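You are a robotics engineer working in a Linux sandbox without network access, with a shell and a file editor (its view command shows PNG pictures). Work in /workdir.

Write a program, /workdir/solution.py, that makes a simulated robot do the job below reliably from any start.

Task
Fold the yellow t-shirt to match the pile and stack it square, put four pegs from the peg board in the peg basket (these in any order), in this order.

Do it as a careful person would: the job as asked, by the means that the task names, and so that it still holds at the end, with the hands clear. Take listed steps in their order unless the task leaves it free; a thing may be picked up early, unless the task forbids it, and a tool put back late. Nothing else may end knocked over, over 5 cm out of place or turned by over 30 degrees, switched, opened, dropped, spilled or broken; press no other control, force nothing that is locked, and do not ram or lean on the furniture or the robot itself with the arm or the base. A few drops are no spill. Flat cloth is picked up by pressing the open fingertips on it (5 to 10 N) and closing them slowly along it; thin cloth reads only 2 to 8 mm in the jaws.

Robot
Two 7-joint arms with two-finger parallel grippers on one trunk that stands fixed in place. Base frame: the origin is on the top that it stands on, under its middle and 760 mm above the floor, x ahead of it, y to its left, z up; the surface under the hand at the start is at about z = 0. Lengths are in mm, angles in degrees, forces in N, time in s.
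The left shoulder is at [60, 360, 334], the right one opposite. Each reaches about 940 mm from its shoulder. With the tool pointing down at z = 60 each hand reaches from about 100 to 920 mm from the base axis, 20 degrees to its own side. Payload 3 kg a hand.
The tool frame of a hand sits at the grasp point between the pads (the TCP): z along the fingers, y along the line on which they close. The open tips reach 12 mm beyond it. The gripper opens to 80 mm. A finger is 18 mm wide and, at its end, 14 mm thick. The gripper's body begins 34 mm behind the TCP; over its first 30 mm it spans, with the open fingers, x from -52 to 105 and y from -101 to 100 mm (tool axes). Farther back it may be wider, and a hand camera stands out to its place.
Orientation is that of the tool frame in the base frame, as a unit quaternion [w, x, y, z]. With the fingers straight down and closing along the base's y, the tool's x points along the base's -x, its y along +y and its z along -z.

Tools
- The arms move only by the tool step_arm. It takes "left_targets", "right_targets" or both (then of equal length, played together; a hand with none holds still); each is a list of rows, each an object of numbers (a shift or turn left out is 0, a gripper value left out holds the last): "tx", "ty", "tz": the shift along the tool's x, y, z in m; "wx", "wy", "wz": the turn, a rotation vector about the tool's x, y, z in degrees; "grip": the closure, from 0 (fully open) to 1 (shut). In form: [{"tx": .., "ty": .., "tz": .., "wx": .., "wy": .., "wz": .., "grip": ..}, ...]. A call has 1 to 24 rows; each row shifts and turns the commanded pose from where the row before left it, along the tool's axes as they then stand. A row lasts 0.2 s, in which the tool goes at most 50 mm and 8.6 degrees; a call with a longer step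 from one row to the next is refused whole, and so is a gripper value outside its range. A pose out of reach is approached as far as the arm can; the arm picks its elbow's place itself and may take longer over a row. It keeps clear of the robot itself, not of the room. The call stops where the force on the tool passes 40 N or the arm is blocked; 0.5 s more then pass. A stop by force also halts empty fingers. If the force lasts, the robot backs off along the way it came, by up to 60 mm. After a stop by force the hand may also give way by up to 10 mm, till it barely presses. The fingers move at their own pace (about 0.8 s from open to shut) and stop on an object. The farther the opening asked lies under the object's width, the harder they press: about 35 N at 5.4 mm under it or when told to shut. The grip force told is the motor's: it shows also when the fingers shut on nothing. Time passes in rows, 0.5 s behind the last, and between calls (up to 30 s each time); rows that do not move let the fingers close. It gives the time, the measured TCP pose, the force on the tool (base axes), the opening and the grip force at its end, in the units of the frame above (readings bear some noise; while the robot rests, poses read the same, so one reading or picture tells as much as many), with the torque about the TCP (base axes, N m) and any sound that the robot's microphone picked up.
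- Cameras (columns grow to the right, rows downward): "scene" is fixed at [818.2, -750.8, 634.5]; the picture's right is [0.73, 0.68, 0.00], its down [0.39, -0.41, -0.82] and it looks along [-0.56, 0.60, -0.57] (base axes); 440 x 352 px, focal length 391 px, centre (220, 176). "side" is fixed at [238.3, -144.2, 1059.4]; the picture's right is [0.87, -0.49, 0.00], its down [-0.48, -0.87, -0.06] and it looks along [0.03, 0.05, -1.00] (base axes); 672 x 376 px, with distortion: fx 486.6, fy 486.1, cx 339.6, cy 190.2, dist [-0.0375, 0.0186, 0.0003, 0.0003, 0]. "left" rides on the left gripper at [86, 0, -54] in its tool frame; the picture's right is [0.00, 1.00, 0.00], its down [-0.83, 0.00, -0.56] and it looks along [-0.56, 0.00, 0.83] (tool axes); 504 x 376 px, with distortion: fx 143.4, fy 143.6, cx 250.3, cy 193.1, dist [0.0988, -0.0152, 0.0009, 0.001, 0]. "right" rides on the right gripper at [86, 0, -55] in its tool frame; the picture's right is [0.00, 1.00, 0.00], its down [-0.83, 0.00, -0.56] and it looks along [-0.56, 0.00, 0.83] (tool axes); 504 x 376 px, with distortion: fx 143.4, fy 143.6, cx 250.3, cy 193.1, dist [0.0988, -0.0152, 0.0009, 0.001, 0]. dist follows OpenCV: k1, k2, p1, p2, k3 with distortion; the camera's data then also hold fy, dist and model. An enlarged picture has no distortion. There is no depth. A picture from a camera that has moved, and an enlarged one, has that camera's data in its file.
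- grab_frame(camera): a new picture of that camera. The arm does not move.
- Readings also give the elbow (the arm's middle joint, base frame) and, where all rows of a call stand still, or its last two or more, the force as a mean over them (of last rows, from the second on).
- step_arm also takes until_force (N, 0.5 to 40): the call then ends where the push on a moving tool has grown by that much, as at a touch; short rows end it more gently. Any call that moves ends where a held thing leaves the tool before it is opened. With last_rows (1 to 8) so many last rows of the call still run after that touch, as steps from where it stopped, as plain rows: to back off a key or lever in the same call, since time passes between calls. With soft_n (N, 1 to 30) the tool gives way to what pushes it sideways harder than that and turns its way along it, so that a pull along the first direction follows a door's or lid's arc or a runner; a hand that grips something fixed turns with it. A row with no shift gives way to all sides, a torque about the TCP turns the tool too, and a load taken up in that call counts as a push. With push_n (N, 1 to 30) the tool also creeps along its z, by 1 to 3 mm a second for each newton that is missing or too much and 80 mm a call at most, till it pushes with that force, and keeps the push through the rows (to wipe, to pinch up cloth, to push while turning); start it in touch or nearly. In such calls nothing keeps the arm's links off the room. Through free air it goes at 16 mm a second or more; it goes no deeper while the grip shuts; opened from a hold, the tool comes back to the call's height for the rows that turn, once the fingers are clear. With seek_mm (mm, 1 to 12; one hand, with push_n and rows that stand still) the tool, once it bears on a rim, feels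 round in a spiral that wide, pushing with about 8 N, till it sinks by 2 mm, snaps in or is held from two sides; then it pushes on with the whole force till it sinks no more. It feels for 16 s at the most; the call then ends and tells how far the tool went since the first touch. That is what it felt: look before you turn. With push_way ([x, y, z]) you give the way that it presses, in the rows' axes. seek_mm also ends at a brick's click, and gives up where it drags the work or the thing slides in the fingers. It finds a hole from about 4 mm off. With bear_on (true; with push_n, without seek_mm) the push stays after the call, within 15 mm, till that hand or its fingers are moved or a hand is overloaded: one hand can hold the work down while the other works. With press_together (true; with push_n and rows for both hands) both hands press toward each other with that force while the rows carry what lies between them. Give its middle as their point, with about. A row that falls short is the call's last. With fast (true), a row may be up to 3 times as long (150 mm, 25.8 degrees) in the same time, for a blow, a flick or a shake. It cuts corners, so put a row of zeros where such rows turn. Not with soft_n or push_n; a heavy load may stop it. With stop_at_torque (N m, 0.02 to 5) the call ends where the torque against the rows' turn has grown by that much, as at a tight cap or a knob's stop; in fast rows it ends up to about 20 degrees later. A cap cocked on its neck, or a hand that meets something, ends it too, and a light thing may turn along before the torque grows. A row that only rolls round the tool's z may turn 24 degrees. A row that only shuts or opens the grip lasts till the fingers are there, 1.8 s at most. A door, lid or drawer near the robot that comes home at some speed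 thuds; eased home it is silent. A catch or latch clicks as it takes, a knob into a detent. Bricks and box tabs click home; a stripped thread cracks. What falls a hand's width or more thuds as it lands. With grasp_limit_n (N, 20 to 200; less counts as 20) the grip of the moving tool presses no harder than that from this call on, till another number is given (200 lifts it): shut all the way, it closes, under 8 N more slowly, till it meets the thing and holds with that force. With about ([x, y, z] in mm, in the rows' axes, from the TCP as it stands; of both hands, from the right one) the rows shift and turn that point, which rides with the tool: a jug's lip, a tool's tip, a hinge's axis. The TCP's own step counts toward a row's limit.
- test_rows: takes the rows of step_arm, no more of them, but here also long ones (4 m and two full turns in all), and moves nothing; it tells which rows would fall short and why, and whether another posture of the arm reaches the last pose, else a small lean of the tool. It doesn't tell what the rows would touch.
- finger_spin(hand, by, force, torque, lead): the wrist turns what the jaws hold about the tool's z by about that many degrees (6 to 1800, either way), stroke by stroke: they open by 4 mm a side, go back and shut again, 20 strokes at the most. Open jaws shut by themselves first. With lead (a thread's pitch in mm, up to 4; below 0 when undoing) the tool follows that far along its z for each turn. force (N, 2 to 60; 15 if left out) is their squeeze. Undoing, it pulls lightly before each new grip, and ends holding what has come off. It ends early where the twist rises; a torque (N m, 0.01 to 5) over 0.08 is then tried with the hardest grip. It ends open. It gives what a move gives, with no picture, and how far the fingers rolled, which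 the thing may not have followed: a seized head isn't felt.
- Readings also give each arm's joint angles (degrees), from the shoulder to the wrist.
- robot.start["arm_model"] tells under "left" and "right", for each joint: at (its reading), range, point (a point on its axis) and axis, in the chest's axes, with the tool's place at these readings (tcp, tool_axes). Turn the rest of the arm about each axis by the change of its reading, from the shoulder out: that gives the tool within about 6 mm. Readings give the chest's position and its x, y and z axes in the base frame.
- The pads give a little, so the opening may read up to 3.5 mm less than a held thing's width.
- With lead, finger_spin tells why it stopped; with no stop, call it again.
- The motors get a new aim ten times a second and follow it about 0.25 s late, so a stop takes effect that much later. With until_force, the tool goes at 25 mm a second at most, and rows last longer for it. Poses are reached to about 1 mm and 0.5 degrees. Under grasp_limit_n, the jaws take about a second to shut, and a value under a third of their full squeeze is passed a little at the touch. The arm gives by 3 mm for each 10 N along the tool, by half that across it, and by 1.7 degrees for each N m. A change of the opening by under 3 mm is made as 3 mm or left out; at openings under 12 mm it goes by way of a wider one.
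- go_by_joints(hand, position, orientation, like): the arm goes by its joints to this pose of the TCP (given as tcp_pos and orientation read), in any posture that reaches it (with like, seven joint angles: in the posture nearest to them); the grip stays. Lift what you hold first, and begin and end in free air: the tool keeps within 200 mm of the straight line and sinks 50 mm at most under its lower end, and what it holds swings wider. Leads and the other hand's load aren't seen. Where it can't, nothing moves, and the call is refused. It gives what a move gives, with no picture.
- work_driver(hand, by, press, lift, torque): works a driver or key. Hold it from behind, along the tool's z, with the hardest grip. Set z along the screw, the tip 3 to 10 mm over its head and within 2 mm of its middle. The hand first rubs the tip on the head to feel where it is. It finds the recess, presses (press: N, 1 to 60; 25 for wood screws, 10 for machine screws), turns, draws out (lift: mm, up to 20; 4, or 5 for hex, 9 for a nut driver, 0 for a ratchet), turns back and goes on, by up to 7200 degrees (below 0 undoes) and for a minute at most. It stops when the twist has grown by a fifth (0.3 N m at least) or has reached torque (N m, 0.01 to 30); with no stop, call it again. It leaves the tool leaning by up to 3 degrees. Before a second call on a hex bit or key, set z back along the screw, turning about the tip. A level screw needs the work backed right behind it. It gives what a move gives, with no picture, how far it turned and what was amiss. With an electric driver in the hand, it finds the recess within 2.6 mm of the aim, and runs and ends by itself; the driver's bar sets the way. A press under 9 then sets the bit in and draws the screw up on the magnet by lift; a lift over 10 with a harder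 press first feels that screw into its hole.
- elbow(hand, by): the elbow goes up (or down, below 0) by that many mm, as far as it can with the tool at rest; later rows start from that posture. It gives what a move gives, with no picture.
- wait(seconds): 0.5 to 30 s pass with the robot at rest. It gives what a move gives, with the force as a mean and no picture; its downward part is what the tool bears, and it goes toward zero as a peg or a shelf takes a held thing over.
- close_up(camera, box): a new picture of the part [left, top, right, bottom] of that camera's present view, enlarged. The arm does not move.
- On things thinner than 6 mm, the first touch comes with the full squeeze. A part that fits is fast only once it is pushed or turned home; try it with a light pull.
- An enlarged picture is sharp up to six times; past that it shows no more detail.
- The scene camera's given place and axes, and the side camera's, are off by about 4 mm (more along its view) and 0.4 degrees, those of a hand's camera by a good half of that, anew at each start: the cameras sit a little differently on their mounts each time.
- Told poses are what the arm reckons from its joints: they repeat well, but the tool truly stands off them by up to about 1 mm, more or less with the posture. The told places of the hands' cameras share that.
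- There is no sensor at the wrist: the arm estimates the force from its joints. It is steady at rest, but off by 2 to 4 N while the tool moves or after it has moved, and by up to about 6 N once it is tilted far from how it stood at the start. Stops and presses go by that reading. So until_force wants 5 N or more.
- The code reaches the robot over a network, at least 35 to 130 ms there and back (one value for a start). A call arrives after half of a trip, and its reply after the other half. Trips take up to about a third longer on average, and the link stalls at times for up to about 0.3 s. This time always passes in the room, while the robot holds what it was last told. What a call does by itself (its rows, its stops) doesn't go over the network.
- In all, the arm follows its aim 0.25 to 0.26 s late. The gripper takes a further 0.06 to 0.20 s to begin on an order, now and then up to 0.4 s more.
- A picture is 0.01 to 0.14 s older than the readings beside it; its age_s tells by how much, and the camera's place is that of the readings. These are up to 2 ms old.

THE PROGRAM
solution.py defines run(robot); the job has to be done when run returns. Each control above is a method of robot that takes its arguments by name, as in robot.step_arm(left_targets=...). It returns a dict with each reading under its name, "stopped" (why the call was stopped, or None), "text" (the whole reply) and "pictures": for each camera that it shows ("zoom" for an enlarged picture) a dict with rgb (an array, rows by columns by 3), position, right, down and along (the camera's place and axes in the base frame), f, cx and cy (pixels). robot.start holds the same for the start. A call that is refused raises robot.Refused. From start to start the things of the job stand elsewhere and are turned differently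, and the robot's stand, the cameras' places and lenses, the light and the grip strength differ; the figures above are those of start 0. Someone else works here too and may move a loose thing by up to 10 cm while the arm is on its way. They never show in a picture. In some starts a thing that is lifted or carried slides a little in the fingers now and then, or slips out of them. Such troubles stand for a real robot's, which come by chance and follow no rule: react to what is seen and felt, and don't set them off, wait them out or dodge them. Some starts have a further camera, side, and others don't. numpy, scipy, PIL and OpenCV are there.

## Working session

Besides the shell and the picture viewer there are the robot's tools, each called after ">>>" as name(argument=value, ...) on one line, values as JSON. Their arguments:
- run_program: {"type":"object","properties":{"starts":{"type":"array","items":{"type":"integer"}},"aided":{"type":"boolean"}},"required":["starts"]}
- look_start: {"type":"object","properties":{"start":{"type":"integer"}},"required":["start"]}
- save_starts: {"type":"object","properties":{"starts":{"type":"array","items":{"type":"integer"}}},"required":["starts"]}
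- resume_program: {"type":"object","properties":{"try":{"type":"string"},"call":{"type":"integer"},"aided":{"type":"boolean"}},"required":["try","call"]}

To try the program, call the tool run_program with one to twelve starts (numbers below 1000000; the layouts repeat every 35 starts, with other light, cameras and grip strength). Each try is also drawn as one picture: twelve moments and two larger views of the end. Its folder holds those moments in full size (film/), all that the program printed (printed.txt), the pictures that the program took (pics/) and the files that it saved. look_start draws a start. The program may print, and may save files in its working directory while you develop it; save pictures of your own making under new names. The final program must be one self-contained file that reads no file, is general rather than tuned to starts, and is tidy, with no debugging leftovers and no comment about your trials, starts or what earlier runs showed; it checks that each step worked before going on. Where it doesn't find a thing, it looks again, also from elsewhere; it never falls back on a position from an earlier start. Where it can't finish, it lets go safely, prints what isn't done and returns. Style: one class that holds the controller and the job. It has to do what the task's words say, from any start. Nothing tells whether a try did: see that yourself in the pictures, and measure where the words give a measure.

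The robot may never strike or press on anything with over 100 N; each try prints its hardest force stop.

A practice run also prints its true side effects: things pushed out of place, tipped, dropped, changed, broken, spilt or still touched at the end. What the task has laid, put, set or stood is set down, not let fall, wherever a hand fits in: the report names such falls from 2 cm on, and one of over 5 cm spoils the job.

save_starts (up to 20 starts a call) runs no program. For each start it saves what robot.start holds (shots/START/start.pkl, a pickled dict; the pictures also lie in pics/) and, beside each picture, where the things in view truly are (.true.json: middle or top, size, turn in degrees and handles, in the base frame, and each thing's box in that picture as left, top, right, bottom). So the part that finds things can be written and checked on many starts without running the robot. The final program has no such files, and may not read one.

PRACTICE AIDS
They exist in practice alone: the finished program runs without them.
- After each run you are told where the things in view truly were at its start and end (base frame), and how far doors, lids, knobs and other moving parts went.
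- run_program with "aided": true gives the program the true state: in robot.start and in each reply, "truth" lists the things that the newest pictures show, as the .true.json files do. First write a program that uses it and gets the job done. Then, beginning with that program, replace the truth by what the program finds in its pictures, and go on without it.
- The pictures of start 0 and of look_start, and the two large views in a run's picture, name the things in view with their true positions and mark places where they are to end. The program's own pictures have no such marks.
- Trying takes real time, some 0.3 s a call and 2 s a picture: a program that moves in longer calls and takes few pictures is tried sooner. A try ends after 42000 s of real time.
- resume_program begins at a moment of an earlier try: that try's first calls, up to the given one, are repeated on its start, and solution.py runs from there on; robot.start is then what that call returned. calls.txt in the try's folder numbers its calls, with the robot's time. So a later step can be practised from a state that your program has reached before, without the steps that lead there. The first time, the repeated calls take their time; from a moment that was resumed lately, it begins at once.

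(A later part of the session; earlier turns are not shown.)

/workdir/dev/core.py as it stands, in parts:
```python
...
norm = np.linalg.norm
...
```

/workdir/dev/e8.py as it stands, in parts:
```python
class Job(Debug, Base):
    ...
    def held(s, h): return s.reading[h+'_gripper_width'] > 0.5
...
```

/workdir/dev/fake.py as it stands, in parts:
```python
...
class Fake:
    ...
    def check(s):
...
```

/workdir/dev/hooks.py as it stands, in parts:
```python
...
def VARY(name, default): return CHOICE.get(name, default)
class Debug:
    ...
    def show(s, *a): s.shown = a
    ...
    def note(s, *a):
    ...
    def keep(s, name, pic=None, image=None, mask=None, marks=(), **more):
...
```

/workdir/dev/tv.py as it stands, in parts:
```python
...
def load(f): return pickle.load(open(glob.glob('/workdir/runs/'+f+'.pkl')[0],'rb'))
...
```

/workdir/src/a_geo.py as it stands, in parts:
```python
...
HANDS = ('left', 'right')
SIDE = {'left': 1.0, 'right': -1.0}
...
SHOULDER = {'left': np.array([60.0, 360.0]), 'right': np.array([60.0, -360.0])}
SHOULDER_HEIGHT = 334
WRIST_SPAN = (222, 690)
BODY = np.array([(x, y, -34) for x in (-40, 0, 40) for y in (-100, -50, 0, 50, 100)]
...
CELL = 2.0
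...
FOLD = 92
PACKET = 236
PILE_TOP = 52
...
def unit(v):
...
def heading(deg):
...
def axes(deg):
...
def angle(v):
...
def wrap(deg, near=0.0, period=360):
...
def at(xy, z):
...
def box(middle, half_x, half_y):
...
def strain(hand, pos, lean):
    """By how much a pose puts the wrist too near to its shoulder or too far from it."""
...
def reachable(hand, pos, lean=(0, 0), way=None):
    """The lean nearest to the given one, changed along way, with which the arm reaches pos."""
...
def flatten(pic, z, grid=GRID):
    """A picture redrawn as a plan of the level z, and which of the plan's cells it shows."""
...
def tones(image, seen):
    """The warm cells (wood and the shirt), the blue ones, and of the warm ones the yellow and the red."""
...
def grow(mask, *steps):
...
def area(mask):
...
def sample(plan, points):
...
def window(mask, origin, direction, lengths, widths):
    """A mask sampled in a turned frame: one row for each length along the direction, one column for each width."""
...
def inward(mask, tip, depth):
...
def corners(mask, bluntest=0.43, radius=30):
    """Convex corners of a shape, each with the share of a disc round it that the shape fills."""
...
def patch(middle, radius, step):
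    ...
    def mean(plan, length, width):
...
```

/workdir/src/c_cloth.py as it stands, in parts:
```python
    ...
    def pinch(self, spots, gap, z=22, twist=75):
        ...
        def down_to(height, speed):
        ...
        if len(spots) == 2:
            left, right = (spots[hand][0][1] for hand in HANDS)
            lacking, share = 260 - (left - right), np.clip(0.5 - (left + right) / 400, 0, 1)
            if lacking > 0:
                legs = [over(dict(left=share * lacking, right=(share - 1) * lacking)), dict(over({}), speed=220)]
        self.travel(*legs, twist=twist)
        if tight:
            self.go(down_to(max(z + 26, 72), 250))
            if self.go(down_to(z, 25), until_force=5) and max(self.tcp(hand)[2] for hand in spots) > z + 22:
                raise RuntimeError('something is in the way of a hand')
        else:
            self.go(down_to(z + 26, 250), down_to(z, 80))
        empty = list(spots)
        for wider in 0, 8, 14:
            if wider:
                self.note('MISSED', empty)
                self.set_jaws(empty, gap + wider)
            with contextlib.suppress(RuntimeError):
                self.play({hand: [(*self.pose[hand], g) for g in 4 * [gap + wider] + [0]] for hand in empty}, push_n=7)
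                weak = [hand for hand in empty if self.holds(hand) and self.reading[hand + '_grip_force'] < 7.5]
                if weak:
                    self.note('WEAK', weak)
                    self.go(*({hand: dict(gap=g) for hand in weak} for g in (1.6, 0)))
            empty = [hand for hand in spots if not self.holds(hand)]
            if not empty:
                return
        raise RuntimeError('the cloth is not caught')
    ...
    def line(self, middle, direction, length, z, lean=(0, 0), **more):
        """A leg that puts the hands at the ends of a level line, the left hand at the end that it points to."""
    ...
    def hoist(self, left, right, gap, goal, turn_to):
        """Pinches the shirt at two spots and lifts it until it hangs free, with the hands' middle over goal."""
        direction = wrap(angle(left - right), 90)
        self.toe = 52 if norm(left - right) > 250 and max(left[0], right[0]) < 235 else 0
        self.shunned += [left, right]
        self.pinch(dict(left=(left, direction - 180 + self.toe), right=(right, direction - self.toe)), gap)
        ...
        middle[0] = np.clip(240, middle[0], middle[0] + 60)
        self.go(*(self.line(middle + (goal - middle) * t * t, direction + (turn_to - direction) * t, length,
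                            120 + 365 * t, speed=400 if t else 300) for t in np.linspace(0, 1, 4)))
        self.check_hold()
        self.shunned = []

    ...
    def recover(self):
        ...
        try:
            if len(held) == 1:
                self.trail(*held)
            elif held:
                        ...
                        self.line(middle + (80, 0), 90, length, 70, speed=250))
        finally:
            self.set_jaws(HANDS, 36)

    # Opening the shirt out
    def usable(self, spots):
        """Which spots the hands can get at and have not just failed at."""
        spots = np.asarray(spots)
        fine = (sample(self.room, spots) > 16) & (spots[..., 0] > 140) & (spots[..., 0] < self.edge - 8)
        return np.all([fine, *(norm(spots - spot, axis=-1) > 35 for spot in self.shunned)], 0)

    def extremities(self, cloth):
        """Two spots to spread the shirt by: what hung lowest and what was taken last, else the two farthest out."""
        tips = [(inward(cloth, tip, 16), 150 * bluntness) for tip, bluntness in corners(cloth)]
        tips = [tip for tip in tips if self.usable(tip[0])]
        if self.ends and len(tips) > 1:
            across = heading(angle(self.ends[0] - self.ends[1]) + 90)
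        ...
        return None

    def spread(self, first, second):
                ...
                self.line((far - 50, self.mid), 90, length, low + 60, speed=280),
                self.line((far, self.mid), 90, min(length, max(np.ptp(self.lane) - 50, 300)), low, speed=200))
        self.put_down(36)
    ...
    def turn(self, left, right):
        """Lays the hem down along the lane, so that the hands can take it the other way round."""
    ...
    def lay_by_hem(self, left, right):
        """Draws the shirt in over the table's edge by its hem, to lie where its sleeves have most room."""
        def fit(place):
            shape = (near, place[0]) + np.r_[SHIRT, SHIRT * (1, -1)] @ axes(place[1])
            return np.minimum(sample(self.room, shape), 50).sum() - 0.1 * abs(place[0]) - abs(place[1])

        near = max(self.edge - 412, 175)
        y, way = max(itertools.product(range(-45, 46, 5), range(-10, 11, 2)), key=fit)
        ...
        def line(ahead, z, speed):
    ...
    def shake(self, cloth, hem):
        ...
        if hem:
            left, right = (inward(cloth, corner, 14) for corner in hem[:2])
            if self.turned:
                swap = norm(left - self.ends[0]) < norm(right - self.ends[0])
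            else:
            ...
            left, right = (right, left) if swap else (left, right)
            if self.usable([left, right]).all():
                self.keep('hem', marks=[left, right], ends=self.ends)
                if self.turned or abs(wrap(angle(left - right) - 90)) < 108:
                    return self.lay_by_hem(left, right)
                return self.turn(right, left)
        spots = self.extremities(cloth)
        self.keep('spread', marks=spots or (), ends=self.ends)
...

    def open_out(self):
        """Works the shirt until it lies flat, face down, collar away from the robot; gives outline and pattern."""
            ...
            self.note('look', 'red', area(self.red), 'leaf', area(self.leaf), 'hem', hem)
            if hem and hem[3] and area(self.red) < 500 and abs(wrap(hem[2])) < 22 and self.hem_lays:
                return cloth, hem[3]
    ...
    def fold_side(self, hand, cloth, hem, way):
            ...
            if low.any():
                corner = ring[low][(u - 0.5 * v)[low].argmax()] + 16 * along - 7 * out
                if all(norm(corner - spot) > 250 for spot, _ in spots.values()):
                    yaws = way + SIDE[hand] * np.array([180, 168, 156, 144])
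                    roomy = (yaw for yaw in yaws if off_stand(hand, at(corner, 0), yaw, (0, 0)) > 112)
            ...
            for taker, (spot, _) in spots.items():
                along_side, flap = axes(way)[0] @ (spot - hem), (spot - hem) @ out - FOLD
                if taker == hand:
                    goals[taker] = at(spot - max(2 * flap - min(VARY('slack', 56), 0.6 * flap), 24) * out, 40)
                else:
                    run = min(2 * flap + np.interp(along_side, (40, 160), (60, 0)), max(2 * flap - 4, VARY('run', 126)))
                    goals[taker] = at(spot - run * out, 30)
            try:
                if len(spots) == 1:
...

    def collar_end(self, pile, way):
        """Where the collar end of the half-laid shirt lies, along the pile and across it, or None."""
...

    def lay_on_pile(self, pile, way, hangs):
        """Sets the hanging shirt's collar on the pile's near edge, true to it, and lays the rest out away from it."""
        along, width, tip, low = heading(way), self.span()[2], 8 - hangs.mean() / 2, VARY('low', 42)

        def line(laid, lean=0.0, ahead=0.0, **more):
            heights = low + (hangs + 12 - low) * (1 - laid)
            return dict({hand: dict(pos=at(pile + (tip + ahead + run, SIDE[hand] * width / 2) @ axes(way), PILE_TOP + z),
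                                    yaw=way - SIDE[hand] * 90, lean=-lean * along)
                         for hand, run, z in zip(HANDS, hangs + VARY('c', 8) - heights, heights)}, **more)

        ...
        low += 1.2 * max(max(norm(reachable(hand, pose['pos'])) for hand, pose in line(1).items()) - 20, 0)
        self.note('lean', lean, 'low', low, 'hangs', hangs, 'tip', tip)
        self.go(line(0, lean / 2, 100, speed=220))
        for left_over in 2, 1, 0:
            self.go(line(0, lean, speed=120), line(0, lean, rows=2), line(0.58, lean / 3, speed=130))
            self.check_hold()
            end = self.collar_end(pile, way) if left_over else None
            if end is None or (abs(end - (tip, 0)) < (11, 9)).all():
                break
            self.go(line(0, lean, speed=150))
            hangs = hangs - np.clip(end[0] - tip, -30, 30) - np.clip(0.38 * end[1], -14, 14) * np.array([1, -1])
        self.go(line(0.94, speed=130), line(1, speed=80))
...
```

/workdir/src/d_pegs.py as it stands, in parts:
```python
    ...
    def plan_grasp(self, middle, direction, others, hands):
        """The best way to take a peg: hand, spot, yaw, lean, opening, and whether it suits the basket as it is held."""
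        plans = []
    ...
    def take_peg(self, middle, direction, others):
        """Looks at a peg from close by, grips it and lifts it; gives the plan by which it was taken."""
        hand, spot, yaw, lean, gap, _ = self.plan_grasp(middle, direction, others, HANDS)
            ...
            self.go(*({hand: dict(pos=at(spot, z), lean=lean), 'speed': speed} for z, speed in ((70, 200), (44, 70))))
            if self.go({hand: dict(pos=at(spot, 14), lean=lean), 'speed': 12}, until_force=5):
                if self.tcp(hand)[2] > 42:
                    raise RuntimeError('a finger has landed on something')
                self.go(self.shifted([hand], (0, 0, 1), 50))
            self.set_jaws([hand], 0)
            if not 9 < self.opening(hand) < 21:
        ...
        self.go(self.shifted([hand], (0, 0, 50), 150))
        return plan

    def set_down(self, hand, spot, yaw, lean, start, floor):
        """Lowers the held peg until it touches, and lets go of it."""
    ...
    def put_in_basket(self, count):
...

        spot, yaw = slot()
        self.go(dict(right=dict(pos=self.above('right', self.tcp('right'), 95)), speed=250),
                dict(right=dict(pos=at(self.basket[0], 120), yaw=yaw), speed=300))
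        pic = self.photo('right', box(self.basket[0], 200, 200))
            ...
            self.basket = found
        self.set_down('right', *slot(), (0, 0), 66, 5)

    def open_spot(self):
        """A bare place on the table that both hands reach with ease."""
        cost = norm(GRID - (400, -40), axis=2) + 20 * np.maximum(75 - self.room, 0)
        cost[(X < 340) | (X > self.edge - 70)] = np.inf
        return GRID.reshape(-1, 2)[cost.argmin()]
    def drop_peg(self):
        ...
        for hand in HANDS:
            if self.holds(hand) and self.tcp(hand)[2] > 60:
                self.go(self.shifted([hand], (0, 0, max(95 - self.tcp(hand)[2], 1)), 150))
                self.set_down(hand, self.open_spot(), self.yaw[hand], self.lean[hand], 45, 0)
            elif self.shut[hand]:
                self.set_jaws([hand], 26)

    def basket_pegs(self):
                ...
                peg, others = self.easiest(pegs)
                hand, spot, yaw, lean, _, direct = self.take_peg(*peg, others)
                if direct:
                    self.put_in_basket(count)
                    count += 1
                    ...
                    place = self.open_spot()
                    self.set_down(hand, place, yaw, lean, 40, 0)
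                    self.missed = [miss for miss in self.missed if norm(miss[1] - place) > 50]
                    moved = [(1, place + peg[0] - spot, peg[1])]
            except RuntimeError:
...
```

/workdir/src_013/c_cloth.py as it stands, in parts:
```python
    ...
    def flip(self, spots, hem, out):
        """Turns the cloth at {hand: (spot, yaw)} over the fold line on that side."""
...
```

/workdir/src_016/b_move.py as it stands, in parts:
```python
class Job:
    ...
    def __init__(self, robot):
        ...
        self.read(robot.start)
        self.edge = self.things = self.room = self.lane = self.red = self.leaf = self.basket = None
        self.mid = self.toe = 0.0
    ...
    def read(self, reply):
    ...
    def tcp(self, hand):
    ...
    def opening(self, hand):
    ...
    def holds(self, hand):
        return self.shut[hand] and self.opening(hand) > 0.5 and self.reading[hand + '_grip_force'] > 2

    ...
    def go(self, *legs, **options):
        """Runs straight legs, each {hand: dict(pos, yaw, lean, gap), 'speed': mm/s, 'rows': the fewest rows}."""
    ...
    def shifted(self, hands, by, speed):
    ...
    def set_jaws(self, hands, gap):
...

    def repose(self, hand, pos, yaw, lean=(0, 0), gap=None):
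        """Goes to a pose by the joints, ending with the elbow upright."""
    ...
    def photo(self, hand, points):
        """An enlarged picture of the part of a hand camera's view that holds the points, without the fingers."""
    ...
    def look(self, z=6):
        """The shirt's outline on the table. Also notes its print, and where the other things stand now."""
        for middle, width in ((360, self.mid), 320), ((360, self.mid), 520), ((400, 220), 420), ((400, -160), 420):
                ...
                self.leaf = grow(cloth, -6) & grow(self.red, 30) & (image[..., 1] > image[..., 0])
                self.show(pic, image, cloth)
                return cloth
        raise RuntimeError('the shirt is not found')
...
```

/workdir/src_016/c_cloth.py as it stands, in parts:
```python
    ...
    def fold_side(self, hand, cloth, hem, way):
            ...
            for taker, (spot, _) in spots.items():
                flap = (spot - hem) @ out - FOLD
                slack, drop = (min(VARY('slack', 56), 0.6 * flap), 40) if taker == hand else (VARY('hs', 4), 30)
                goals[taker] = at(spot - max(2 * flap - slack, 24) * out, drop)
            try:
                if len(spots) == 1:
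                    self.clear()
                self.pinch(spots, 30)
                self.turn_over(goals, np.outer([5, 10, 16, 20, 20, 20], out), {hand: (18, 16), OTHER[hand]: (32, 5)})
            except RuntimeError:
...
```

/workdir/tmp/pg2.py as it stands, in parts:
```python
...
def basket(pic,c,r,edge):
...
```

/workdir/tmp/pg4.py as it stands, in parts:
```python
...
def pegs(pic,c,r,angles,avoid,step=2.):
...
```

View /workdir/tmp/o.jpg

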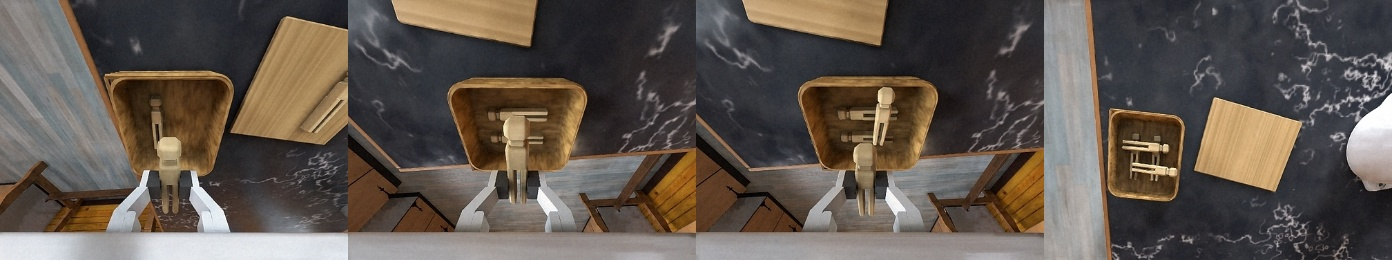

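```bash
cd /workdir; grep -h "push_n': 7" runs/*/log.txt | wc -l; grep -B1 'passed its limit' runs/*/log.txt | grep -v '^--' | cut -c1-190 | sed 's/(the readings.*//; s/runs.//; s/.log.txt//' | tail -24; grep -c MISSED runs/01[4-7]*/log.txt | grep -v ':0' | tr '\n' ' '; grep -c WEAK runs/01[4-7]*/log.txt | grep -v ':0' | tr '\n' ' '; grep -h 'slipped' runs/01[3-7]*/log.txt | sort | uniq -c
```

```text
704
014_start25:    TROUBLE stopped in row 6 (left hand): the force on the tool passed its limit at 62 N 
014_start25-[1836| 89.2] pinch 7 L 464 8 319 (87 41 -179) F -1 0 -0 w29.8 g0 j1/22 R 313 -93 220 (-64 224 -80) F -2 -2 -4 w30.1 g0 j-25/33
014_start25:       stopped in row 6 (left hand): the force on the tool passed its limit at 61 N 
014_start25:    TROUBLE stopped in row 6 (left hand): the force on the tool passed its limit at 61 N 
014_start28-[2009| 93.5] pinch 7 L 455 -21 350 (118 60 -210) F -1 0 1 w30.1 g0 j3/23 R 330 -138 240 (-75 264 -100) F -2 0 0 w29.7 g0 j-28/6
014_start28:       stopped in row 5 (left hand): the force on the tool passed its limit at 122 N 
014_start28:    TROUBLE stopped in row 5 (left hand): the force on the tool passed its limit at 122 N 
014_start3-[1526| 69.5] pinch 7 L 453 26 330 (92 48 -190) F -1 -1 0 w30.0 g0 j-3/48 R 318 -95 229 (-72 253 -89) F -1 -1 0 w30.0 g0 j-23/19
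014_start3:       stopped in row 6 (left hand): the force on the tool passed its limit at 82 N 
014_start3:    TROUBLE stopped in row 6 (left hand): the force on the tool passed its limit at 82 N 
014_start3-[1952| 95.5] pinch 7 L 454 23 332 (95 52 -192) F 0 -1 2 w29.8 g0 j-4/66 R 317 -93 228 (-67 265 -88) F -1 0 0 w30.0 g0 j-25/29
014_start3:       stopped in row 6 (left hand): the force on the tool passed its limit at 82 N 
014_start3:    TROUBLE stopped in row 6 (left hand): the force on the tool passed its limit at 82 N 
015_start18-[3525|271.2] set_down {'until_force': 5} 8 L 242 10 12 (-0 0 -2) F 0 -2 3 w15.7 g21 j22/5
015_start18:       stopped in row 8 (left hand): the force on the tool passed its limit at 40 N 
015_start18:    TROUBLE stopped in row 8 (left hand): the force on the tool passed its limit at 40 N 
015_start25-[1013| 37.6] pinch {'push_n': 7} 5 L 384 68 18 (0 -0 5) F -0 1 1 w5.6 g0 j23/0 R 616 -262 14 (-3 1 8) F -1 -3 -1 w26.9 g0 j35/-2
015_start25:       stopped in row 5 (right hand): the force on the tool passed its limit at 40 N 
017_start21-[1293| 92.8] pinch {'push_n': 7} 5 L 289 141 19 (0 0 3) F -0 -1 0 w2.3 g12 j15/-5 R 278 -156 15 (-0 0 7) F 2 -2 2 w10.1 g0 j17/19
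017_start21:       stopped in row 5 (right hand): the force on the tool passed its limit at 58 N 
017_start21-[1336| 95.8] pinch {'push_n': 7} 5 R 278 -156 15 (-0 -0 0) F -1 -0 1 w33.9 g3 j17/18
017_start21:       stopped in row 5 (right hand): the force on the tool passed its limit at 52 N 
017_start9-[2048|132.6] pinch {'push_n': 7} 5 L 154 170 17 (2 -1 4) F -2 0 2 w3.0 g10 j13/34 R 173 -105 15 (0 -1 7) F -1 0 4 w3.0 g21 j19/11
017_start9:       stopped in row 5 (left hand): the force on the tool passed its limit at 49 N 
runs/014_start1/log.txt:1 runs/014_start15/log.txt:2 runs/014_start25/log.txt:4 runs/014_start26/log.txt:2 runs/014_start28/log.txt:1 runs/014_start3/log.txt:4 runs/014_start34/log.txt:4 runs/015_start18/log.txt:1 runs/015_start25/log.txt:1 runs/015_start34/log.txt:2 runs/016_start26/log.txt:1 runs/016_start32/log.txt:1 runs/016_start34/log.txt:2 runs/017_start18/log.txt:3 runs/017_start21/log.txt:2 runs/017_start9/log.txt:1 runs/014_start1/log.txt:1 runs/014_start15/log.txt:4 runs/014_start18/log.txt:4 runs/014_start2/log.txt:1 runs/014_start24/log.txt:1 runs/014_start26/log.txt:2 runs/014_start28/log.txt:1 runs/014_start3/log.txt:1 runs/014_start30/log.txt:2 runs/014_start34/log.txt:1 runs/014_start9/log.txt:2 runs/015_start1/log.txt:1 runs/015_start15/log.txt:2 runs/015_start18/log.txt:3 runs/015_start2/log.txt:1 runs/015_start24/log.txt:3 runs/015_start25/log.txt:2 runs/015_start28/log.txt:3 runs/015_start3/log.txt:2 runs/015_start32/log.txt:2 runs/015_start34/log.txt:1 runs/016_start15/log.txt:1 runs/016_start18/log.txt:2 runs/016_start25/log.txt:1 runs/016_start26/log.txt:3 runs/016_start28/log.txt:1 runs/016_start3/log.txt:2 runs/016_start32/log.txt:2 runs/016_start34/log.txt:1 runs/016_start9/log.txt:1 runs/017_start1/log.txt:3 runs/017_start18/log.txt:5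 runs/017_start19/log.txt:4 runs/017_start26/log.txt:1 runs/017_start3/log.txt:2 runs/017_start34/log.txt:1 runs/017_start5/log.txt:1 runs/017_start9/log.txt:2       5     TROUBLE the cloth has slipped main>take_back>check_hold
      1     TROUBLE the cloth has slipped open_out>shake>lay_by_hem>hoist>check_hold
```

```bash
cd /workdir; cat dev/fake.py; grep -h -B1 ' hoist ' runs/01[5-7]*/log.txt | grep push_n | python3 -c "
import sys,re,numpy as np
out=[]
for l in sys.stdin:
    m=re.findall(r'[LR] (\d+) (-?\d+) \d+ ',l)
    if len(m)==2:
        L,R=np.array(m,float)
        near,far,S,s=(L,R,np.array([60,-360]),1) if L[0]<R[0] else (R,L,np.array([60,360]),-1)
        d=(far-S)/np.linalg.norm(far-S); n=near-S; out.append((round(s*(d[0]*n[1]-d[1]*n[0])),round(np.linalg.norm(L-R)),*L.astype(int).tolist(),*R.astype(int).tolist()))
print(len(out),sorted(out)[:14])"
```

```text
"""dry run: kinematic fake robot, checks row limits, reach and rough clearance"""
import sys, os, pickle, numpy as np, traceback
sys.path.insert(0,'/workdir/dev'); import kin
from scipy.spatial.transform import Rotation as Rot
class Refused(Exception): pass
def balls(h,q):
    p,R,pts,ax=kin.fk(h,q); B=[]
    def seg(a,b,r,tag,n=6):
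        for t in np.linspace(0,1,n): B.append((*(a+(b-a)*t),r,tag))
    seg(pts[0]-[0,0,300],pts[0],75,0); seg(pts[0]-ax[1]*60,pts[0]+ax[1]*60,62,0,3)
    seg(pts[0],pts[3],62,1); seg(pts[3],pts[4],55,2); seg(pts[4],p-R[:,2]*210,48,3,3); seg(p-R[:,2]*270,p-R[:,2]*120,47,3,4)
    seg(p+R@[-10,-68,-70],p+R@[-10,68,-70],38,4); seg(p+R@[50,0,-70],p+R@[78,0,-62],27,4,2)
    return np.array(B)
def where():
    return '>'.join(f.name for f in traceback.extract_stack() if f.name not in ('<module>','go','play','step_arm','where','check','run','travel'))
class Fake:
    Refused=Refused
    def __init__(s, start, pics=None):
        s.start=pickle.load(open(f'/workdir/shots/{start}/start.pkl','rb')); s.r=dict(s.start); s.pics=pics; s.q={h:np.array(s.r[h+'_joint angles']) for h in ('left','right')}; s.said=set()
    def check(s):
        A,B=balls('left',s.q['left']),balls('right',s.q['right']); out=[]
        D=np.linalg.norm(A[:,None,:3]-B[None,:,:3],axis=2)-A[:,None,3]-B[None,:,3]; i,j=np.unravel_index(D.argmin(),D.shape)
        out.append((D.min(),'arms L%d R%d'%(A[i,4],B[j,4])))
        for n,X in (('L',A),('R',B)):
            out.append(((np.hypot(X[:,0],X[:,1])-X[:,3]-25).min(),n+' pole'))
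            a,b=X[X[:,4]<=1],X[X[:,4]>=3]; out.append(((np.linalg.norm(a[:,None,:3]-b[None,:,:3],axis=2)-a[:,None,3]-b[None,:,3]).min(),n+' self'))
        return min(out)
    def step_arm(s, **k):
        r=dict(s.r); S={}; worst=(1e9,); bad=None
        for h in ('left','right'):
            if k.get(h+'_targets'):
                w,x,y,z=r[h+'_orientation']; S[h]=[np.array(r[h+'_tcp_pos']),Rot.from_quat([x,y,z,w]).as_matrix()]; n=len(k[h+'_targets']); assert n<=24
        for i in range(n):
            for h in S:
                row=k[h+'_targets'][i]; p,R=S[h]
                t=np.array([row.get(a,0) for a in ('tx','ty','tz')])*1000; w=np.array([row.get(a,0) for a in ('wx','wy','wz')]); m=3 if k.get('fast') else 1
                assert np.linalg.norm(t)<=50*m and np.linalg.norm(w)<=8.6*m,(t,w)
                assert not (k.get('fast') and 'push_n' in k)
                p=p+R@t; R=R@Rot.from_rotvec(w,degrees=True).as_matrix(); q=s.q[h].copy(); q[0]+=q[2]*.3*np.cos(np.radians(q[1])); q[2]*=.7; s.q[h],e=kin.ik(h,p,R,q,margin=1); S[h]=[p,R]
                if e>3 and (not bad or e>bad[0]): bad=(e.round(),h,p.round(),s.q[h].round())
                if 'grip' in row: r[h+'_gripper_width']=max(4,80*(1-row['grip'])); r[h+'_grip_force']=33*(row['grip']>.9)
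            c=s.check()
            if c[0]<worst[0]: worst=(*c,[S[h][0].round() for h in S])
            if 'until_force' in k and len(S)==2 and np.linalg.norm(S['left'][0]-S['right'][0])>getattr(s,'taut',1e9): r['stopped']='as was asked'; break
        else: r['stopped']=None
        if bad: print('REACH',where(),*bad)
        if worst[0]<25: print('CLOSE',where(),round(worst[0]),*worst[1:])
        for h,(p,R) in S.items():
            if 'push_n' in k: p=np.r_[p[:2],15]
            x,y,z,w=Rot.from_matrix(R).as_quat(); r[h+'_tcp_pos']=p; r[h+'_orientation']=[w,x,y,z]; r[h+'_joint angles']=s.q[h].round()
        r['time_s']+=n*0.2+0.65+2.5*('push_n' in k); r['text']=''; s.r=r; return r
    def go_by_joints(s,hand,position,orientation,like):
        w,x,y,z=orientation; s.q[hand],e=kin.ik(hand,np.array(position),Rot.from_quat([x,y,z,w]).as_matrix(),like); print('JOINTS',where(),hand,np.round(position),s.q[hand].round(),round(e))
        s.r=dict(s.r,**{hand+'_tcp_pos':position,hand+'_orientation':orientation,hand+'_joint angles':s.q[hand]}); return s.r
    def wait(s,seconds): s.r=dict(s.r,time_s=s.r['time_s']+seconds); return s.r
    def close_up(s,camera,box):
        p,t=s.pics(s,camera); return dict(pictures={'zoom':p,camera:p},truth=t)
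    def grab_frame(s,camera): return s.close_up(camera,None)
86 [(65, 253, 613, 69, 366, 125), (92, 260, 610, 119, 350, 132), (96, 225, 373, -206, 590, -264), (105, 207, 580, -165, 380, -112), (125, 292, 306, 12, 588, 86), (136, 195, 289, 44, 484, 42), (145, 262, 230, 178, 235, -84), (163, 234, 409, -149, 596, -289), (165, 317, 607, 246, 308, 140), (173, 175, 287, -20, 398, -155), (175, 176, 290, -20, 400, -158), (175, 176, 302, 127, 413, -10), (176, 176, 288, 79, 400, -57), (176, 179, 353, 24, 470, -111)]
```

```bash
cd /workdir; for d in runs/016* runs/017*; do grep -E "look red.*'hem'" $d/log.txt | sed -E "s/.*red ([0-9]+).*'way': ([-0-9.]+), 'length': ([0-9.]+), 'width': ([0-9.]+), 'skew': ([-0-9]+), 'misfit': ([0-9.]+).*/r\1 L\3 W\4 s\5 m\6/" | tr '\n' ';' | sed "s|^|${d:5:3}_${d:14} |"; echo; done; python3 mo3.py 017 1.0 5 flip,strip 7 26 28 | head -1;  python3 - <<'E'
import cv2,glob,numpy as np
ims=[]
for r,s in (('017',7),('017',26),('017',28),('017',19),('016',26),('016',28),('016',24),('016',25)):
    im=cv2.imread(sorted(glob.glob(f'/workdir/runs/{r}_start{s}/*flip.jpg'))[0])[20:300,40:]; cv2.putText(im,f'{r} {s}',(3,14),0,.5,(0,255,0),1); ims.append(im)
cv2.imwrite('/workdir/tmp/o.jpg',np.vstack([np.hstack(ims[:4]),np.hstack(ims[4:])]))
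E
```

```text
016_1 r0 L428.9 W324.0 s6 m3.7;
016_15 r0 L431.2 W324.0 s8 m3.9;
016_18 r0 L419.8 W318.0 s8 m3.5;
016_24 r0 L428.2 W320.0 s10 m3.9;
016_25 r0 L432.0 W324.0 s4 m4.0;
016_26 r0 L426.3 W310.0 s2 m4.8;
016_28 r0 L433.7 W326.0 s10 m2.8;
016_3 r0 L432.6 W328.0 s6 m2.9;
016_30 r0 L429.6 W326.0 s6 m2.9;
016_32 r0 L429.0 W328.0 s8 m3.6;
016_34 r0 L425.6 W322.0 s6 m4.3;
016_9 r0 L423.1 W306.0 s0 m4.0;
017_1 r0 L429.6 W320.0 s2 m3.9;
017_12 r0 L407.3 W306.0 s20 m4.3;r0 L415.7 W316.0 s8 m4.4;
017_18 r0 L430.2 W324.0 s6 m4.0;r0 L432.6 W320.0 s-8 m4.1;
017_19 r3192 L416.5 W310.0 s2 m1.83;r0 L429.2 W316.0 s4 m1.05;
017_21 r3124 L432.5 W324.0 s4 m2.9;
017_26 r0 L408.6 W314.0 s16 m4.5;r0 L423.0 W320.0 s6 m3.4;
017_28 r0 L432.7 W320.0 s2 m2.5;
017_3 r0 L425.5 W324.0 s10 m3.4;
017_34 r0 L428.7 W324.0 s8 m3.7;
017_5 r0 L413.4 W314.0 s-10 m4.6;r0 L414.4 W304.0 s20 m3.8;r0 L418.7 W290.0 s-6 m2.0;
017_7 r0 L408.3 W300.0 s4 m3.9;r0 L418.9 W313.0 s8 m2.5;
017_9 r3008 L422.7 W316.0 s-2 m0.92;r0 L428.7 W314.0 s4 m1.47;
```

View /workdir/tmp/o.jpg

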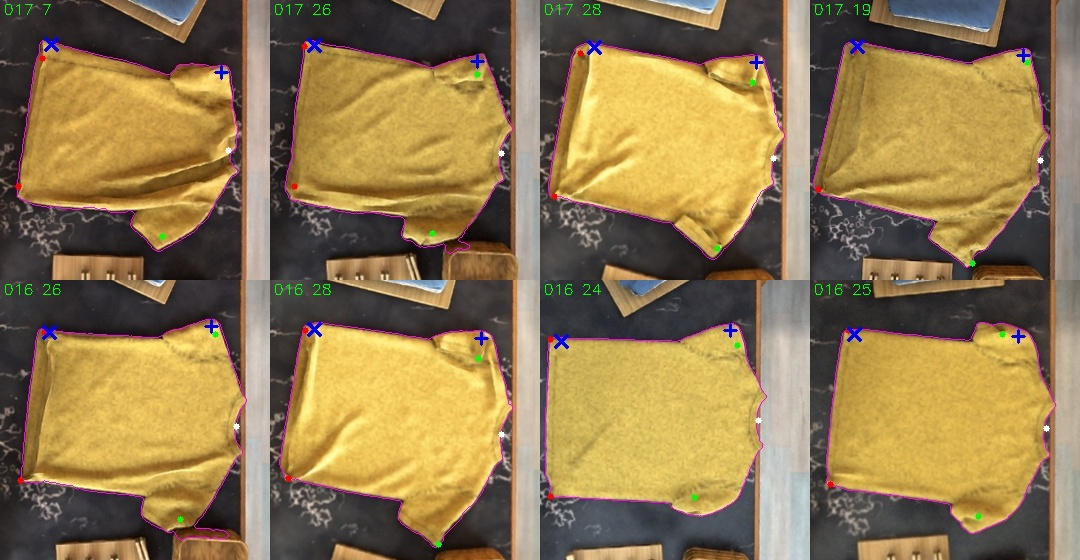

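```bash
cd /workdir; cat > tmp/t24.py <<'E'
import sys,glob,pickle,numpy as np
exec(open('/workdir/src/a_geo.py').read())
for r in sys.argv[1:]:
  for dd in sorted(glob.glob(f'runs/{r}_*')):
    fs=sorted(glob.glob(dd+'/*.pkl'))
    for i,f in enumerate(fs):
      if not (f.endswith('flip.pkl') and fs[i-1].endswith('hem.pkl')): continue
      d=pickle.load(open(f,'rb')); y={t['name'][:11]:t for t in d['truth']}['yellow t-sh']
      h=np.mean([y['own_corners'][0][:2],y['own_corners'][1][:2]],0); w=angle(y['neck'][:2]-h)
      im=flatten(d['pic'],6)[0]; g=np.log(im[...,1]+4)
      P=sample(g,h+np.dstack(np.meshgrid(np.arange(90,385,2.),np.arange(-100,101,2.),indexing='ij'))@axes(w))
      a=ndi.gaussian_filter(P,1.2); b=ndi.gaussian_gradient_magnitude(P,1.5)
      print(dd[5:8]+'_'+dd[14:], '%.2f %.3f %.3f top%d'%(np.ptp(np.percentile(a-ndi.gaussian_filter(P,12),[1,99])),np.percentile(b,97),np.percentile(b,99),y['top_z']),end=' | ')
E
python3 tmp/t24.py 014 015 016 017
```

```text
015_1 0.10 0.017 0.020 top23 | 015_15 0.11 0.018 0.021 top28 | 015_18 0.30 0.046 0.062 top37 | 015_2 0.36 0.043 0.090 top28 | 015_24 0.14 0.019 0.023 top26 | 015_28 0.28 0.029 0.048 top25 | 015_3 0.14 0.019 0.026 top26 | 015_30 0.16 0.023 0.031 top27 | 015_32 0.10 0.018 0.021 top23 | 015_34 0.17 0.024 0.031 top26 | 016_1 0.11 0.019 0.023 top27 | 016_15 0.12 0.019 0.023 top20 | 016_18 0.21 0.031 0.045 top38 | 016_24 0.11 0.019 0.023 top30 | 016_25 0.13 0.019 0.024 top30 | 016_26 0.61 0.076 0.118 top24 | 016_28 0.31 0.036 0.056 top30 | 016_3 0.12 0.017 0.021 top35 | 016_30 0.15 0.020 0.027 top20 | 016_32 0.10 0.017 0.019 top21 | 016_34 0.20 0.029 0.039 top30 | 016_9 0.51 0.056 0.085 top22 | 017_1 0.10 0.017 0.020 top29 | 017_12 0.13 0.018 0.023 top28 | 017_18 0.09 0.016 0.018 top21 | 017_18 0.10 0.017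 0.019 top21 | 017_19 0.41 0.057 0.075 top24 | 017_26 0.55 0.079 0.097 top30 | 017_28 0.37 0.043 0.069 top29 | 017_3 0.20 0.027 0.042 top29 | 017_34 0.16 0.023 0.029 top28 | 017_7 0.87 0.123 0.164 top39 | 017_9 0.45 0.046 0.084 top27 | 
```

```bash
cd /workdir; cat > tmp/t25.py <<'E'
import sys; sys.path.insert(0,'/workdir/dev'); import kin, fake
exec(open('/workdir/src/a_geo.py').read())
for ql,qr in (([28.1,-18.2,32.4,167.4,5.4,40.9,-31.9],[57.7,-9.1,24.7,167.8,42.5,9.6,-53.5]),([26.9,-4.9,41.2,171.6,-1.8,25.5,-16.3],[32.6,20.4,47.3,163.4,42.3,-15.2,-61.1])):
    for h,q in (('left',ql),('right',qr)):
        p,R,pts,ax=kin.fk(h,np.array(q)); print(h,p.round(),'lean',(unit(R[:2,2])*np.degrees(np.arccos(-R[2,2]))).round(),'span',norm(pts[4]-pts[0]).round(),'wrist',pts[4].round())
    f=fake.Fake.__new__(fake.Fake); f.q=dict(left=np.array(ql),right=np.array(qr)); print(f.check())
S={'left':(np.array([151.7,124.2]),-85.2),'right':(np.array([157.5,-7.8]),94.8)}
L={h:reachable(h,at(s,52),way=heading(y)) for h,(s,y) in S.items()}; print(L); sh=sum(L.values())
for h,(s,y) in S.items(): print(h,[ (z,reachable(h,at(s,z),sh).round(),round(strain(h,at(s,z),sh))) for z in (75,52,26)])
E
python3 tmp/t25.py; grep -A4 'keep 12_strip' runs/017_start9/log.txt | tail -1 | cut -c1-300; sed -n '/^1[0-9][0-9]\b.*24[01]\./p' runs/017_start9/calls.txt | cut -c1-300 | head -3
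```

```text
left [230. 125. 141.] lean [-1. 14.] span 250.0 wrist [184. 144. 360.]
right [157. -10. 139.] lean [-1. 14.] span 248.0 wrist [  94. -115.  328.]
(np.float64(29.437867936713417), 'R pole')
left [171. 124.  75.] lean [-1. 14.] span 226.0 wrist [146. 154. 297.]
right [158.  -6.  53.] lean [-1. 14.] span 273.0 wrist [  90. -104.  243.]
(np.float64(30.01133328312379), 'R pole')
{'left': array([-1.17148981, 13.95090003]), 'right': array([0., 0.])}
left [(75, array([-2., 15.]), 3), (52, array([-1., 14.]), 0), (26, array([-1., 14.]), 0)]
right [(75, array([-1., 14.]), 0), (52, array([-1., 14.]), 0), (26, array([-1., 14.]), 0)]
    TROUBLE an arm fell short of its goal fold_shirt>fold_hem_up>take_near_end>pinch>go>play
101 241.6 s step_arm
```

```bash
cd /workdir; cp -r src src_017; python3 - <<'E'
def edit(p):
    global s,path
    if path: open(path,'w').write(s)
    path=p
    if p: s=open(p).read()
path=None
def rep(a,b):
    global s
    assert s.count(a)==1,(s.count(a),a); s=s.replace(a,b)
edit('src/a_geo.py')
rep("WRIST_SPAN = (222, 690)","WRIST_SPAN = (233, 690)")
rep("PACKET = 236","PACKET = 226")
edit('src/b_move.py')
rep("self.red = self.leaf = self.basket = None","self.red = self.leaf = self.shading = self.basket = None")
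rep("self.opening(hand) > 0.5 and","0.5 < self.opening(hand) < 24 and")
rep('''    def repose(''','''    def feel(self, leg):
        """Lowers the hands along a slow leg until a touch is felt twice at one height, or to the leg's end."""
        hands, last = [hand for hand in HANDS if hand in leg], np.inf
        for _ in range(5):
            if not self.go(leg, until_force=5):
                return
            height = self.tcp(hands[0])[2]
            if last - height < 2.5:
                break
            last = height
            self.go(self.shifted(hands, (0, 0, 3), 50))
        self.go(self.shifted(hands, (0, 0, 1), 50))

    def repose(''')
rep("""                self.show(pic, image, cloth)
""","""                self.shading = ndi.gaussian_gradient_magnitude(np.log(image[..., 1] + 4), 1.5)
                self.show(pic, image, cloth)
""")
rep("Also notes its print, and","Also notes its print, its shading, and")
edit('src/c_cloth.py')
rep("""            if self.go(down_to(z, 25), until_force=5) and max(self.tcp(hand)[2] for hand in spots) > z + 22:
""","""            self.feel(down_to(z, 25))
            if max(self.tcp(hand)[2] for hand in spots) > z + 22:
""")
rep("""                self.set_jaws(empty, gap + wider)
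""","""                self.set_jaws(empty, gap + wider)
                self.go(self.shifted(empty, (0, 0, 5), 50))
""")
rep("""        self.go(*(self.line(middle + (goal - middle) * t * t, direction + (turn_to - direction) * t, length,
                            120 + 365 * t, speed=400 if t else 300) for t in np.linspace(0, 1, 4)))
""","""        lift = self.line(middle, direction, length, 75, speed=300)
        middle, direction = middle + (0, 0.25 * (self.mid - middle[1])), 0.7 * direction + 27
        self.go(lift, *(self.line(middle + (goal - middle) * t * t, direction + (turn_to - direction) * t, length,
                                  110 + 375 * t, speed=400) for t in np.linspace(0, 1, 4)))
""")
rep("""        try:
            if len(held) == 1:""","""        with contextlib.suppress(RuntimeError):
            if len(held) == 1:""")
rep("""        finally:
            self.set_jaws(HANDS, 36)
""","""        self.set_jaws(HANDS, 36)
""")
rep("(sample(self.room, spots) > 16)","(sample(self.room, spots) > 42)")
rep('''    def extremities(''','''    def handhold(self, cloth, tip, depth):
        """A usable spot that far inside a tip of the cloth, or a little farther, or None."""
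        spots = np.array([inward(cloth, tip, depth + more) for more in range(0, 50, 7)])
        fine = self.usable(spots) & (sample(cloth, spots) > 0.5)
        return spots[fine.argmax()] if fine.any() else None

    def extremities(''')
rep("""        tips = [(inward(cloth, tip, 16), 150 * bluntness) for tip, bluntness in corners(cloth)]
        tips = [tip for tip in tips if self.usable(tip[0])]
""","""        tips = [(self.handhold(cloth, tip, 16), 150 * bluntness) for tip, bluntness in corners(cloth)]
        tips = [tip for tip in tips if tip[0] is not None]
""")
rep("max(np.ptp(self.lane) - 50, 300)","max(np.ptp(self.lane) - 80, 300)")
rep("- 0.1 * abs(place[0]) -","- 0.3 * abs(place[0]) -")
rep("max(self.edge - 412, 175)","max(self.edge - 412, 192)")
rep("""        if hem:
            left, right = (inward(cloth, corner, 14) for corner in hem[:2])
            if self.turned:""","""        left, right = (self.handhold(cloth, corner, 14) for corner in hem[:2]) if hem else (None, None)
        if left is not None and right is not None:
            if self.turned:""")
rep("""            if self.usable([left, right]).all():
                self.keep('hem', marks=[left, right], ends=self.ends)
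                if self.turned or abs(wrap(angle(left - right) - 90)) < 108:
                    return self.lay_by_hem(left, right)
                return self.turn(right, left)
""","""            self.keep('hem', marks=[left, right], ends=self.ends)
            if self.turned or abs(wrap(angle(left - right) - 90)) < 108:
                return self.lay_by_hem(left, right)
            return self.turn(right, left)
""")
rep('''    def open_out(self):''','''    def ready(self, shape):
        """Whether a flat shirt lies as it was laid by its hem: face down, collar away, and with no pleat."""
        trunk = shape['hem'] + (patch((0, 0), 100, CELL) * (1.45, 1) + (235, 0)) @ axes(shape['way'])
        smooth = self.hem_lays > 2 or np.percentile(sample(self.shading, trunk), 99) < 0.08 + 0.03 * self.hem_lays
        return self.hem_lays and area(self.red) < 500 and abs(wrap(shape['way'])) < 22 and smooth

    def open_out(self):''')
rep("if hem and hem[3] and area(self.red) < 500 and abs(wrap(hem[2])) < 22 and self.hem_lays:","if hem and hem[3] and self.ready(hem[3]):")
rep("""                corner = ring[low][(u - 0.5 * v)[low].argmax()] + 16 * along - 7 * out
""","""                corner = ring[low][(u - 0.5 * v)[low].argmax()] + 16 * along - 7 * out
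                corner += np.clip(2 * (202 + 8 * attempt - norm(corner - SHOULDER[hand])), 0, 40) * along
""")
rep("""                along_side, flap = axes(way)[0] @ (spot - hem), (spot - hem) @ out - FOLD
                if taker == hand:
                    goals[taker] = at(spot - max(2 * flap - min(VARY('slack', 56), 0.6 * flap), 24) * out, 40)
                else:
                    run = min(2 * flap + np.interp(along_side, (40, 160), (60, 0)), max(2 * flap - 4, VARY('run', 126)))
                    goals[taker] = at(spot - run * out, 30)
""","""                flap = (spot - hem) @ out - FOLD
                if taker == hand:
                    run, height = max(2 * flap - min(VARY('slack', 56), VARY('share', 0.6) * flap), 24), 40
                else:
                    taper = np.interp((spot - hem) @ along, (60, 160), (50, 0))
                    run, height = np.clip(VARY('run', 118), 2 * flap - 8, 2 * flap + taper), 30
                goals[taker] = at(spot - run * out, height)
""")
i=s.index("    def collar_end"); j=s.index("    def lay_on_pile")
s=s[:i]+'''    def collar_aside(self, pile, way):
        """How far the collar end of the half-laid shirt lies to the left of the pile's axis; 0 if that is unclear."""
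        lengths, widths, sides = np.arange(-190, 0, CELL), np.arange(0, 170, CELL), []
        for hand in HANDS:
            corner = pile + (-100, SIDE[hand] * 75) @ axes(way)
            image, seen = flatten(self.photo(hand, np.add(box(corner, 140, 140), (0, 0, PILE_TOP))), PILE_TOP + 8)
            yellow = grow(tones(image, seen)[2], 2, -6, 4)
            self.keep('half' + hand[0], image=image, mask=yellow)
            shape = window(yellow, pile, way, lengths, SIDE[hand] * widths)
            tip = min((shape.sum(1) > 4).argmax(), 60)
            sides.append(np.median(widths[::-1][shape[tip + 14:tip + 27, ::-1].argmax(1)]))
        self.note('collar end', sides)
        return (sides[0] - sides[1]) / 2 if 130 < sum(sides) < 225 else 0

'''+s[j:]
rep("8 - hangs.mean() / 2, VARY","VARY('tip', 12) - hangs.mean() / 2, VARY")
rep("along, width, tip, low =","along, width, near, low =")
rep("(tip + ahead + run, SIDE","(near + ahead + run, SIDE")
rep("hangs + VARY('c', 8) - heights","hangs - heights")
rep("'tip', tip)","'near', near)")
rep("""        for left_over in 2, 1, 0:
""","""        for first in True, False:
""")
rep("""            end = self.collar_end(pile, way) if left_over else None
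            if end is None or (abs(end - (tip, 0)) < (11, 9)).all():
                break
""","""            aside = self.collar_aside(pile, way) if first else 0
            if abs(aside) < 10:
                break
""")
rep("hangs = hangs - np.clip(end[0] - tip, -30, 30) - np.clip(0.38 * end[1], -14, 14) * np.array([1, -1])","hangs = hangs + np.clip(0.42 * aside, -14, 14) * np.array([-1, 1])")
edit('src/d_pegs.py')
rep("""hand, spot, yaw, lean, opening, and whether it suits the basket as it is held.""","""hand, spot, yaw, lean, opening, and whether it suits the basket as so held.""")
rep("gives the plan by which it was taken.","gives the plan for that, and where its middle was.")
rep("""            if self.go({hand: dict(pos=at(spot, 14), lean=lean), 'speed': 12}, until_force=5):
                if self.tcp(hand)[2] > 42:
                    raise RuntimeError('a finger has landed on something')
                self.go(self.shifted([hand], (0, 0, 1), 50))
""","""            self.feel({hand: dict(pos=at(spot, 14), lean=lean), 'speed': 12})
            if self.tcp(hand)[2] > 42:
                raise RuntimeError('a finger has landed on something')
""")
rep("        return plan\n","        return plan, pegs[0][0]\n")
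i=s.index("    def set_down"); j=s.index("        spot, yaw = slot()")
s=s[:i]+'''    def set_down(self, hand, spot, yaw, lean, start):
        """Lowers the held peg until it touches, shifts it along its length if it lands high, and lets go of it."""
        for shift in 0, 14, -14, 0:
            place = spot + shift * heading(yaw)
            self.go({hand: dict(pos=at(place, 90), yaw=yaw, lean=lean), 'speed': 250},
                    {hand: dict(pos=at(place, start), lean=lean), 'speed': 100})
            if self.opening(hand) < 5:
                raise RuntimeError('the peg has slipped')
            self.feel({hand: dict(pos=at(place, 12), lean=lean), 'speed': 16})
            self.note('set down', self.tcp(hand))
            if self.tcp(hand)[2] < 47:
                break
        self.set_jaws([hand], 26)
        self.go(self.shifted([hand], (0, 0, 60), 150))

    def put_in_basket(self, count, offset):
        """Lays a peg, held with its middle that far ahead, in the basket: two side by side, then two across them."""
        def slot():
            way = self.basket[1] + 90 * (count % 4 > 1)
            spot = self.basket[0] + (20 if count % 2 else -20) * heading(way + 90)
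            return spot - offset * heading(wrap(way, 60, 180)), wrap(way, 60, 180)

'''+s[j:]
rep("        spot, yaw = slot()\n","")
rep("at(self.basket[0], 120), yaw=yaw)","at(self.basket[0], 120), yaw=slot()[1])")
rep("(0, 0), 66, 5)","(0, 0), 72)")
rep("cost[(X < 340) | (X > self.edge - 70)] = np.inf","cost[(X < 340) | (X > self.edge - 70) | (abs(Y) > 150)] = np.inf")
rep("""            if self.holds(hand) and self.tcp(hand)[2] > 60:
                self.go(self.shifted([hand], (0, 0, max(95 - self.tcp(hand)[2], 1)), 150))
                self.set_down(hand, self.open_spot(), self.yaw[hand], self.lean[hand], 45, 0)
            elif self.shut[hand]:
""","""            for place in self.open_spot(), self.tcp(hand)[:2]:
                if self.holds(hand) and self.tcp(hand)[2] > 60:
                    with contextlib.suppress(RuntimeError):
                        self.go(self.shifted([hand], (0, 0, max(95 - self.tcp(hand)[2], 1)), 150))
                        self.set_down(hand, place, self.yaw[hand], self.lean[hand], 72)
            if self.shut[hand]:
""")
rep("hand, spot, yaw, lean, _, direct = self.take_peg(*peg, others)","(hand, spot, yaw, lean, _, direct), middle = self.take_peg(*peg, others)")
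rep("self.put_in_basket(count)","self.put_in_basket(count, (middle - spot) @ heading(yaw))")
rep("self.set_down(hand, place, yaw, lean, 40, 0)","self.set_down(hand, place, yaw, lean, 40)")
rep("place + peg[0] - spot","place + middle - spot")
edit(None)
E
ls tmp/dry*.py; grep -l basket_pegs tmp/*.py; sed -n '/def lay_on_pile/,/def stack_faults/p' src/c_cloth.py
```

```text
tmp/dry10.py
tmp/dry5.py
tmp/dry6.py
tmp/dry8.py
tmp/dry9.py
    def lay_on_pile(self, pile, way, hangs):
        """Sets the hanging shirt's collar on the pile's near edge, true to it, and lays the rest out away from it."""
        along, width, near, low = heading(way), self.span()[2], VARY('tip', 12) - hangs.mean() / 2, VARY('low', 42)

        def line(laid, lean=0.0, ahead=0.0, **more):
            heights = low + (hangs + 12 - low) * (1 - laid)
            return dict({hand: dict(pos=at(pile + (near + ahead + run, SIDE[hand] * width / 2) @ axes(way), PILE_TOP + z),
                                    yaw=way - SIDE[hand] * 90, lean=-lean * along)
                         for hand, run, z in zip(HANDS, hangs - heights, heights)}, **more)

        def cramped(lean):
            return any(strain(hand, pose['pos'], pose['lean']) or off_stand('left', **pose) < 100
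                       for hand, pose in line(0, lean).items())

        lean = next((lean for lean in range(0, 45, 5) if not cramped(lean)), 45)
        low += 1.2 * max(max(norm(reachable(hand, pose['pos'])) for hand, pose in line(1).items()) - 20, 0)
        self.note('lean', lean, 'low', low, 'hangs', hangs, 'near', near)
        self.go(line(0, lean / 2, 100, speed=220))
        for first in True, False:
            self.go(line(0, lean, speed=120), line(0, lean, rows=2), line(0.58, lean / 3, speed=130))
            self.check_hold()
            aside = self.collar_aside(pile, way) if first else 0
            if abs(aside) < 10:
                break
            self.go(line(0, lean, speed=150))
            hangs = hangs + np.clip(0.42 * aside, -14, 14) * np.array([-1, 1])
        self.go(line(0.94, speed=130), line(1, speed=80))
        self.set_jaws(HANDS, VARY('loose', 22))
        self.go(self.shifted(HANDS, at(VARY('draw', 6) * along, 45), 120), line(0.1, ahead=130, speed=300))

    def stack_faults(self, pile, way):
```

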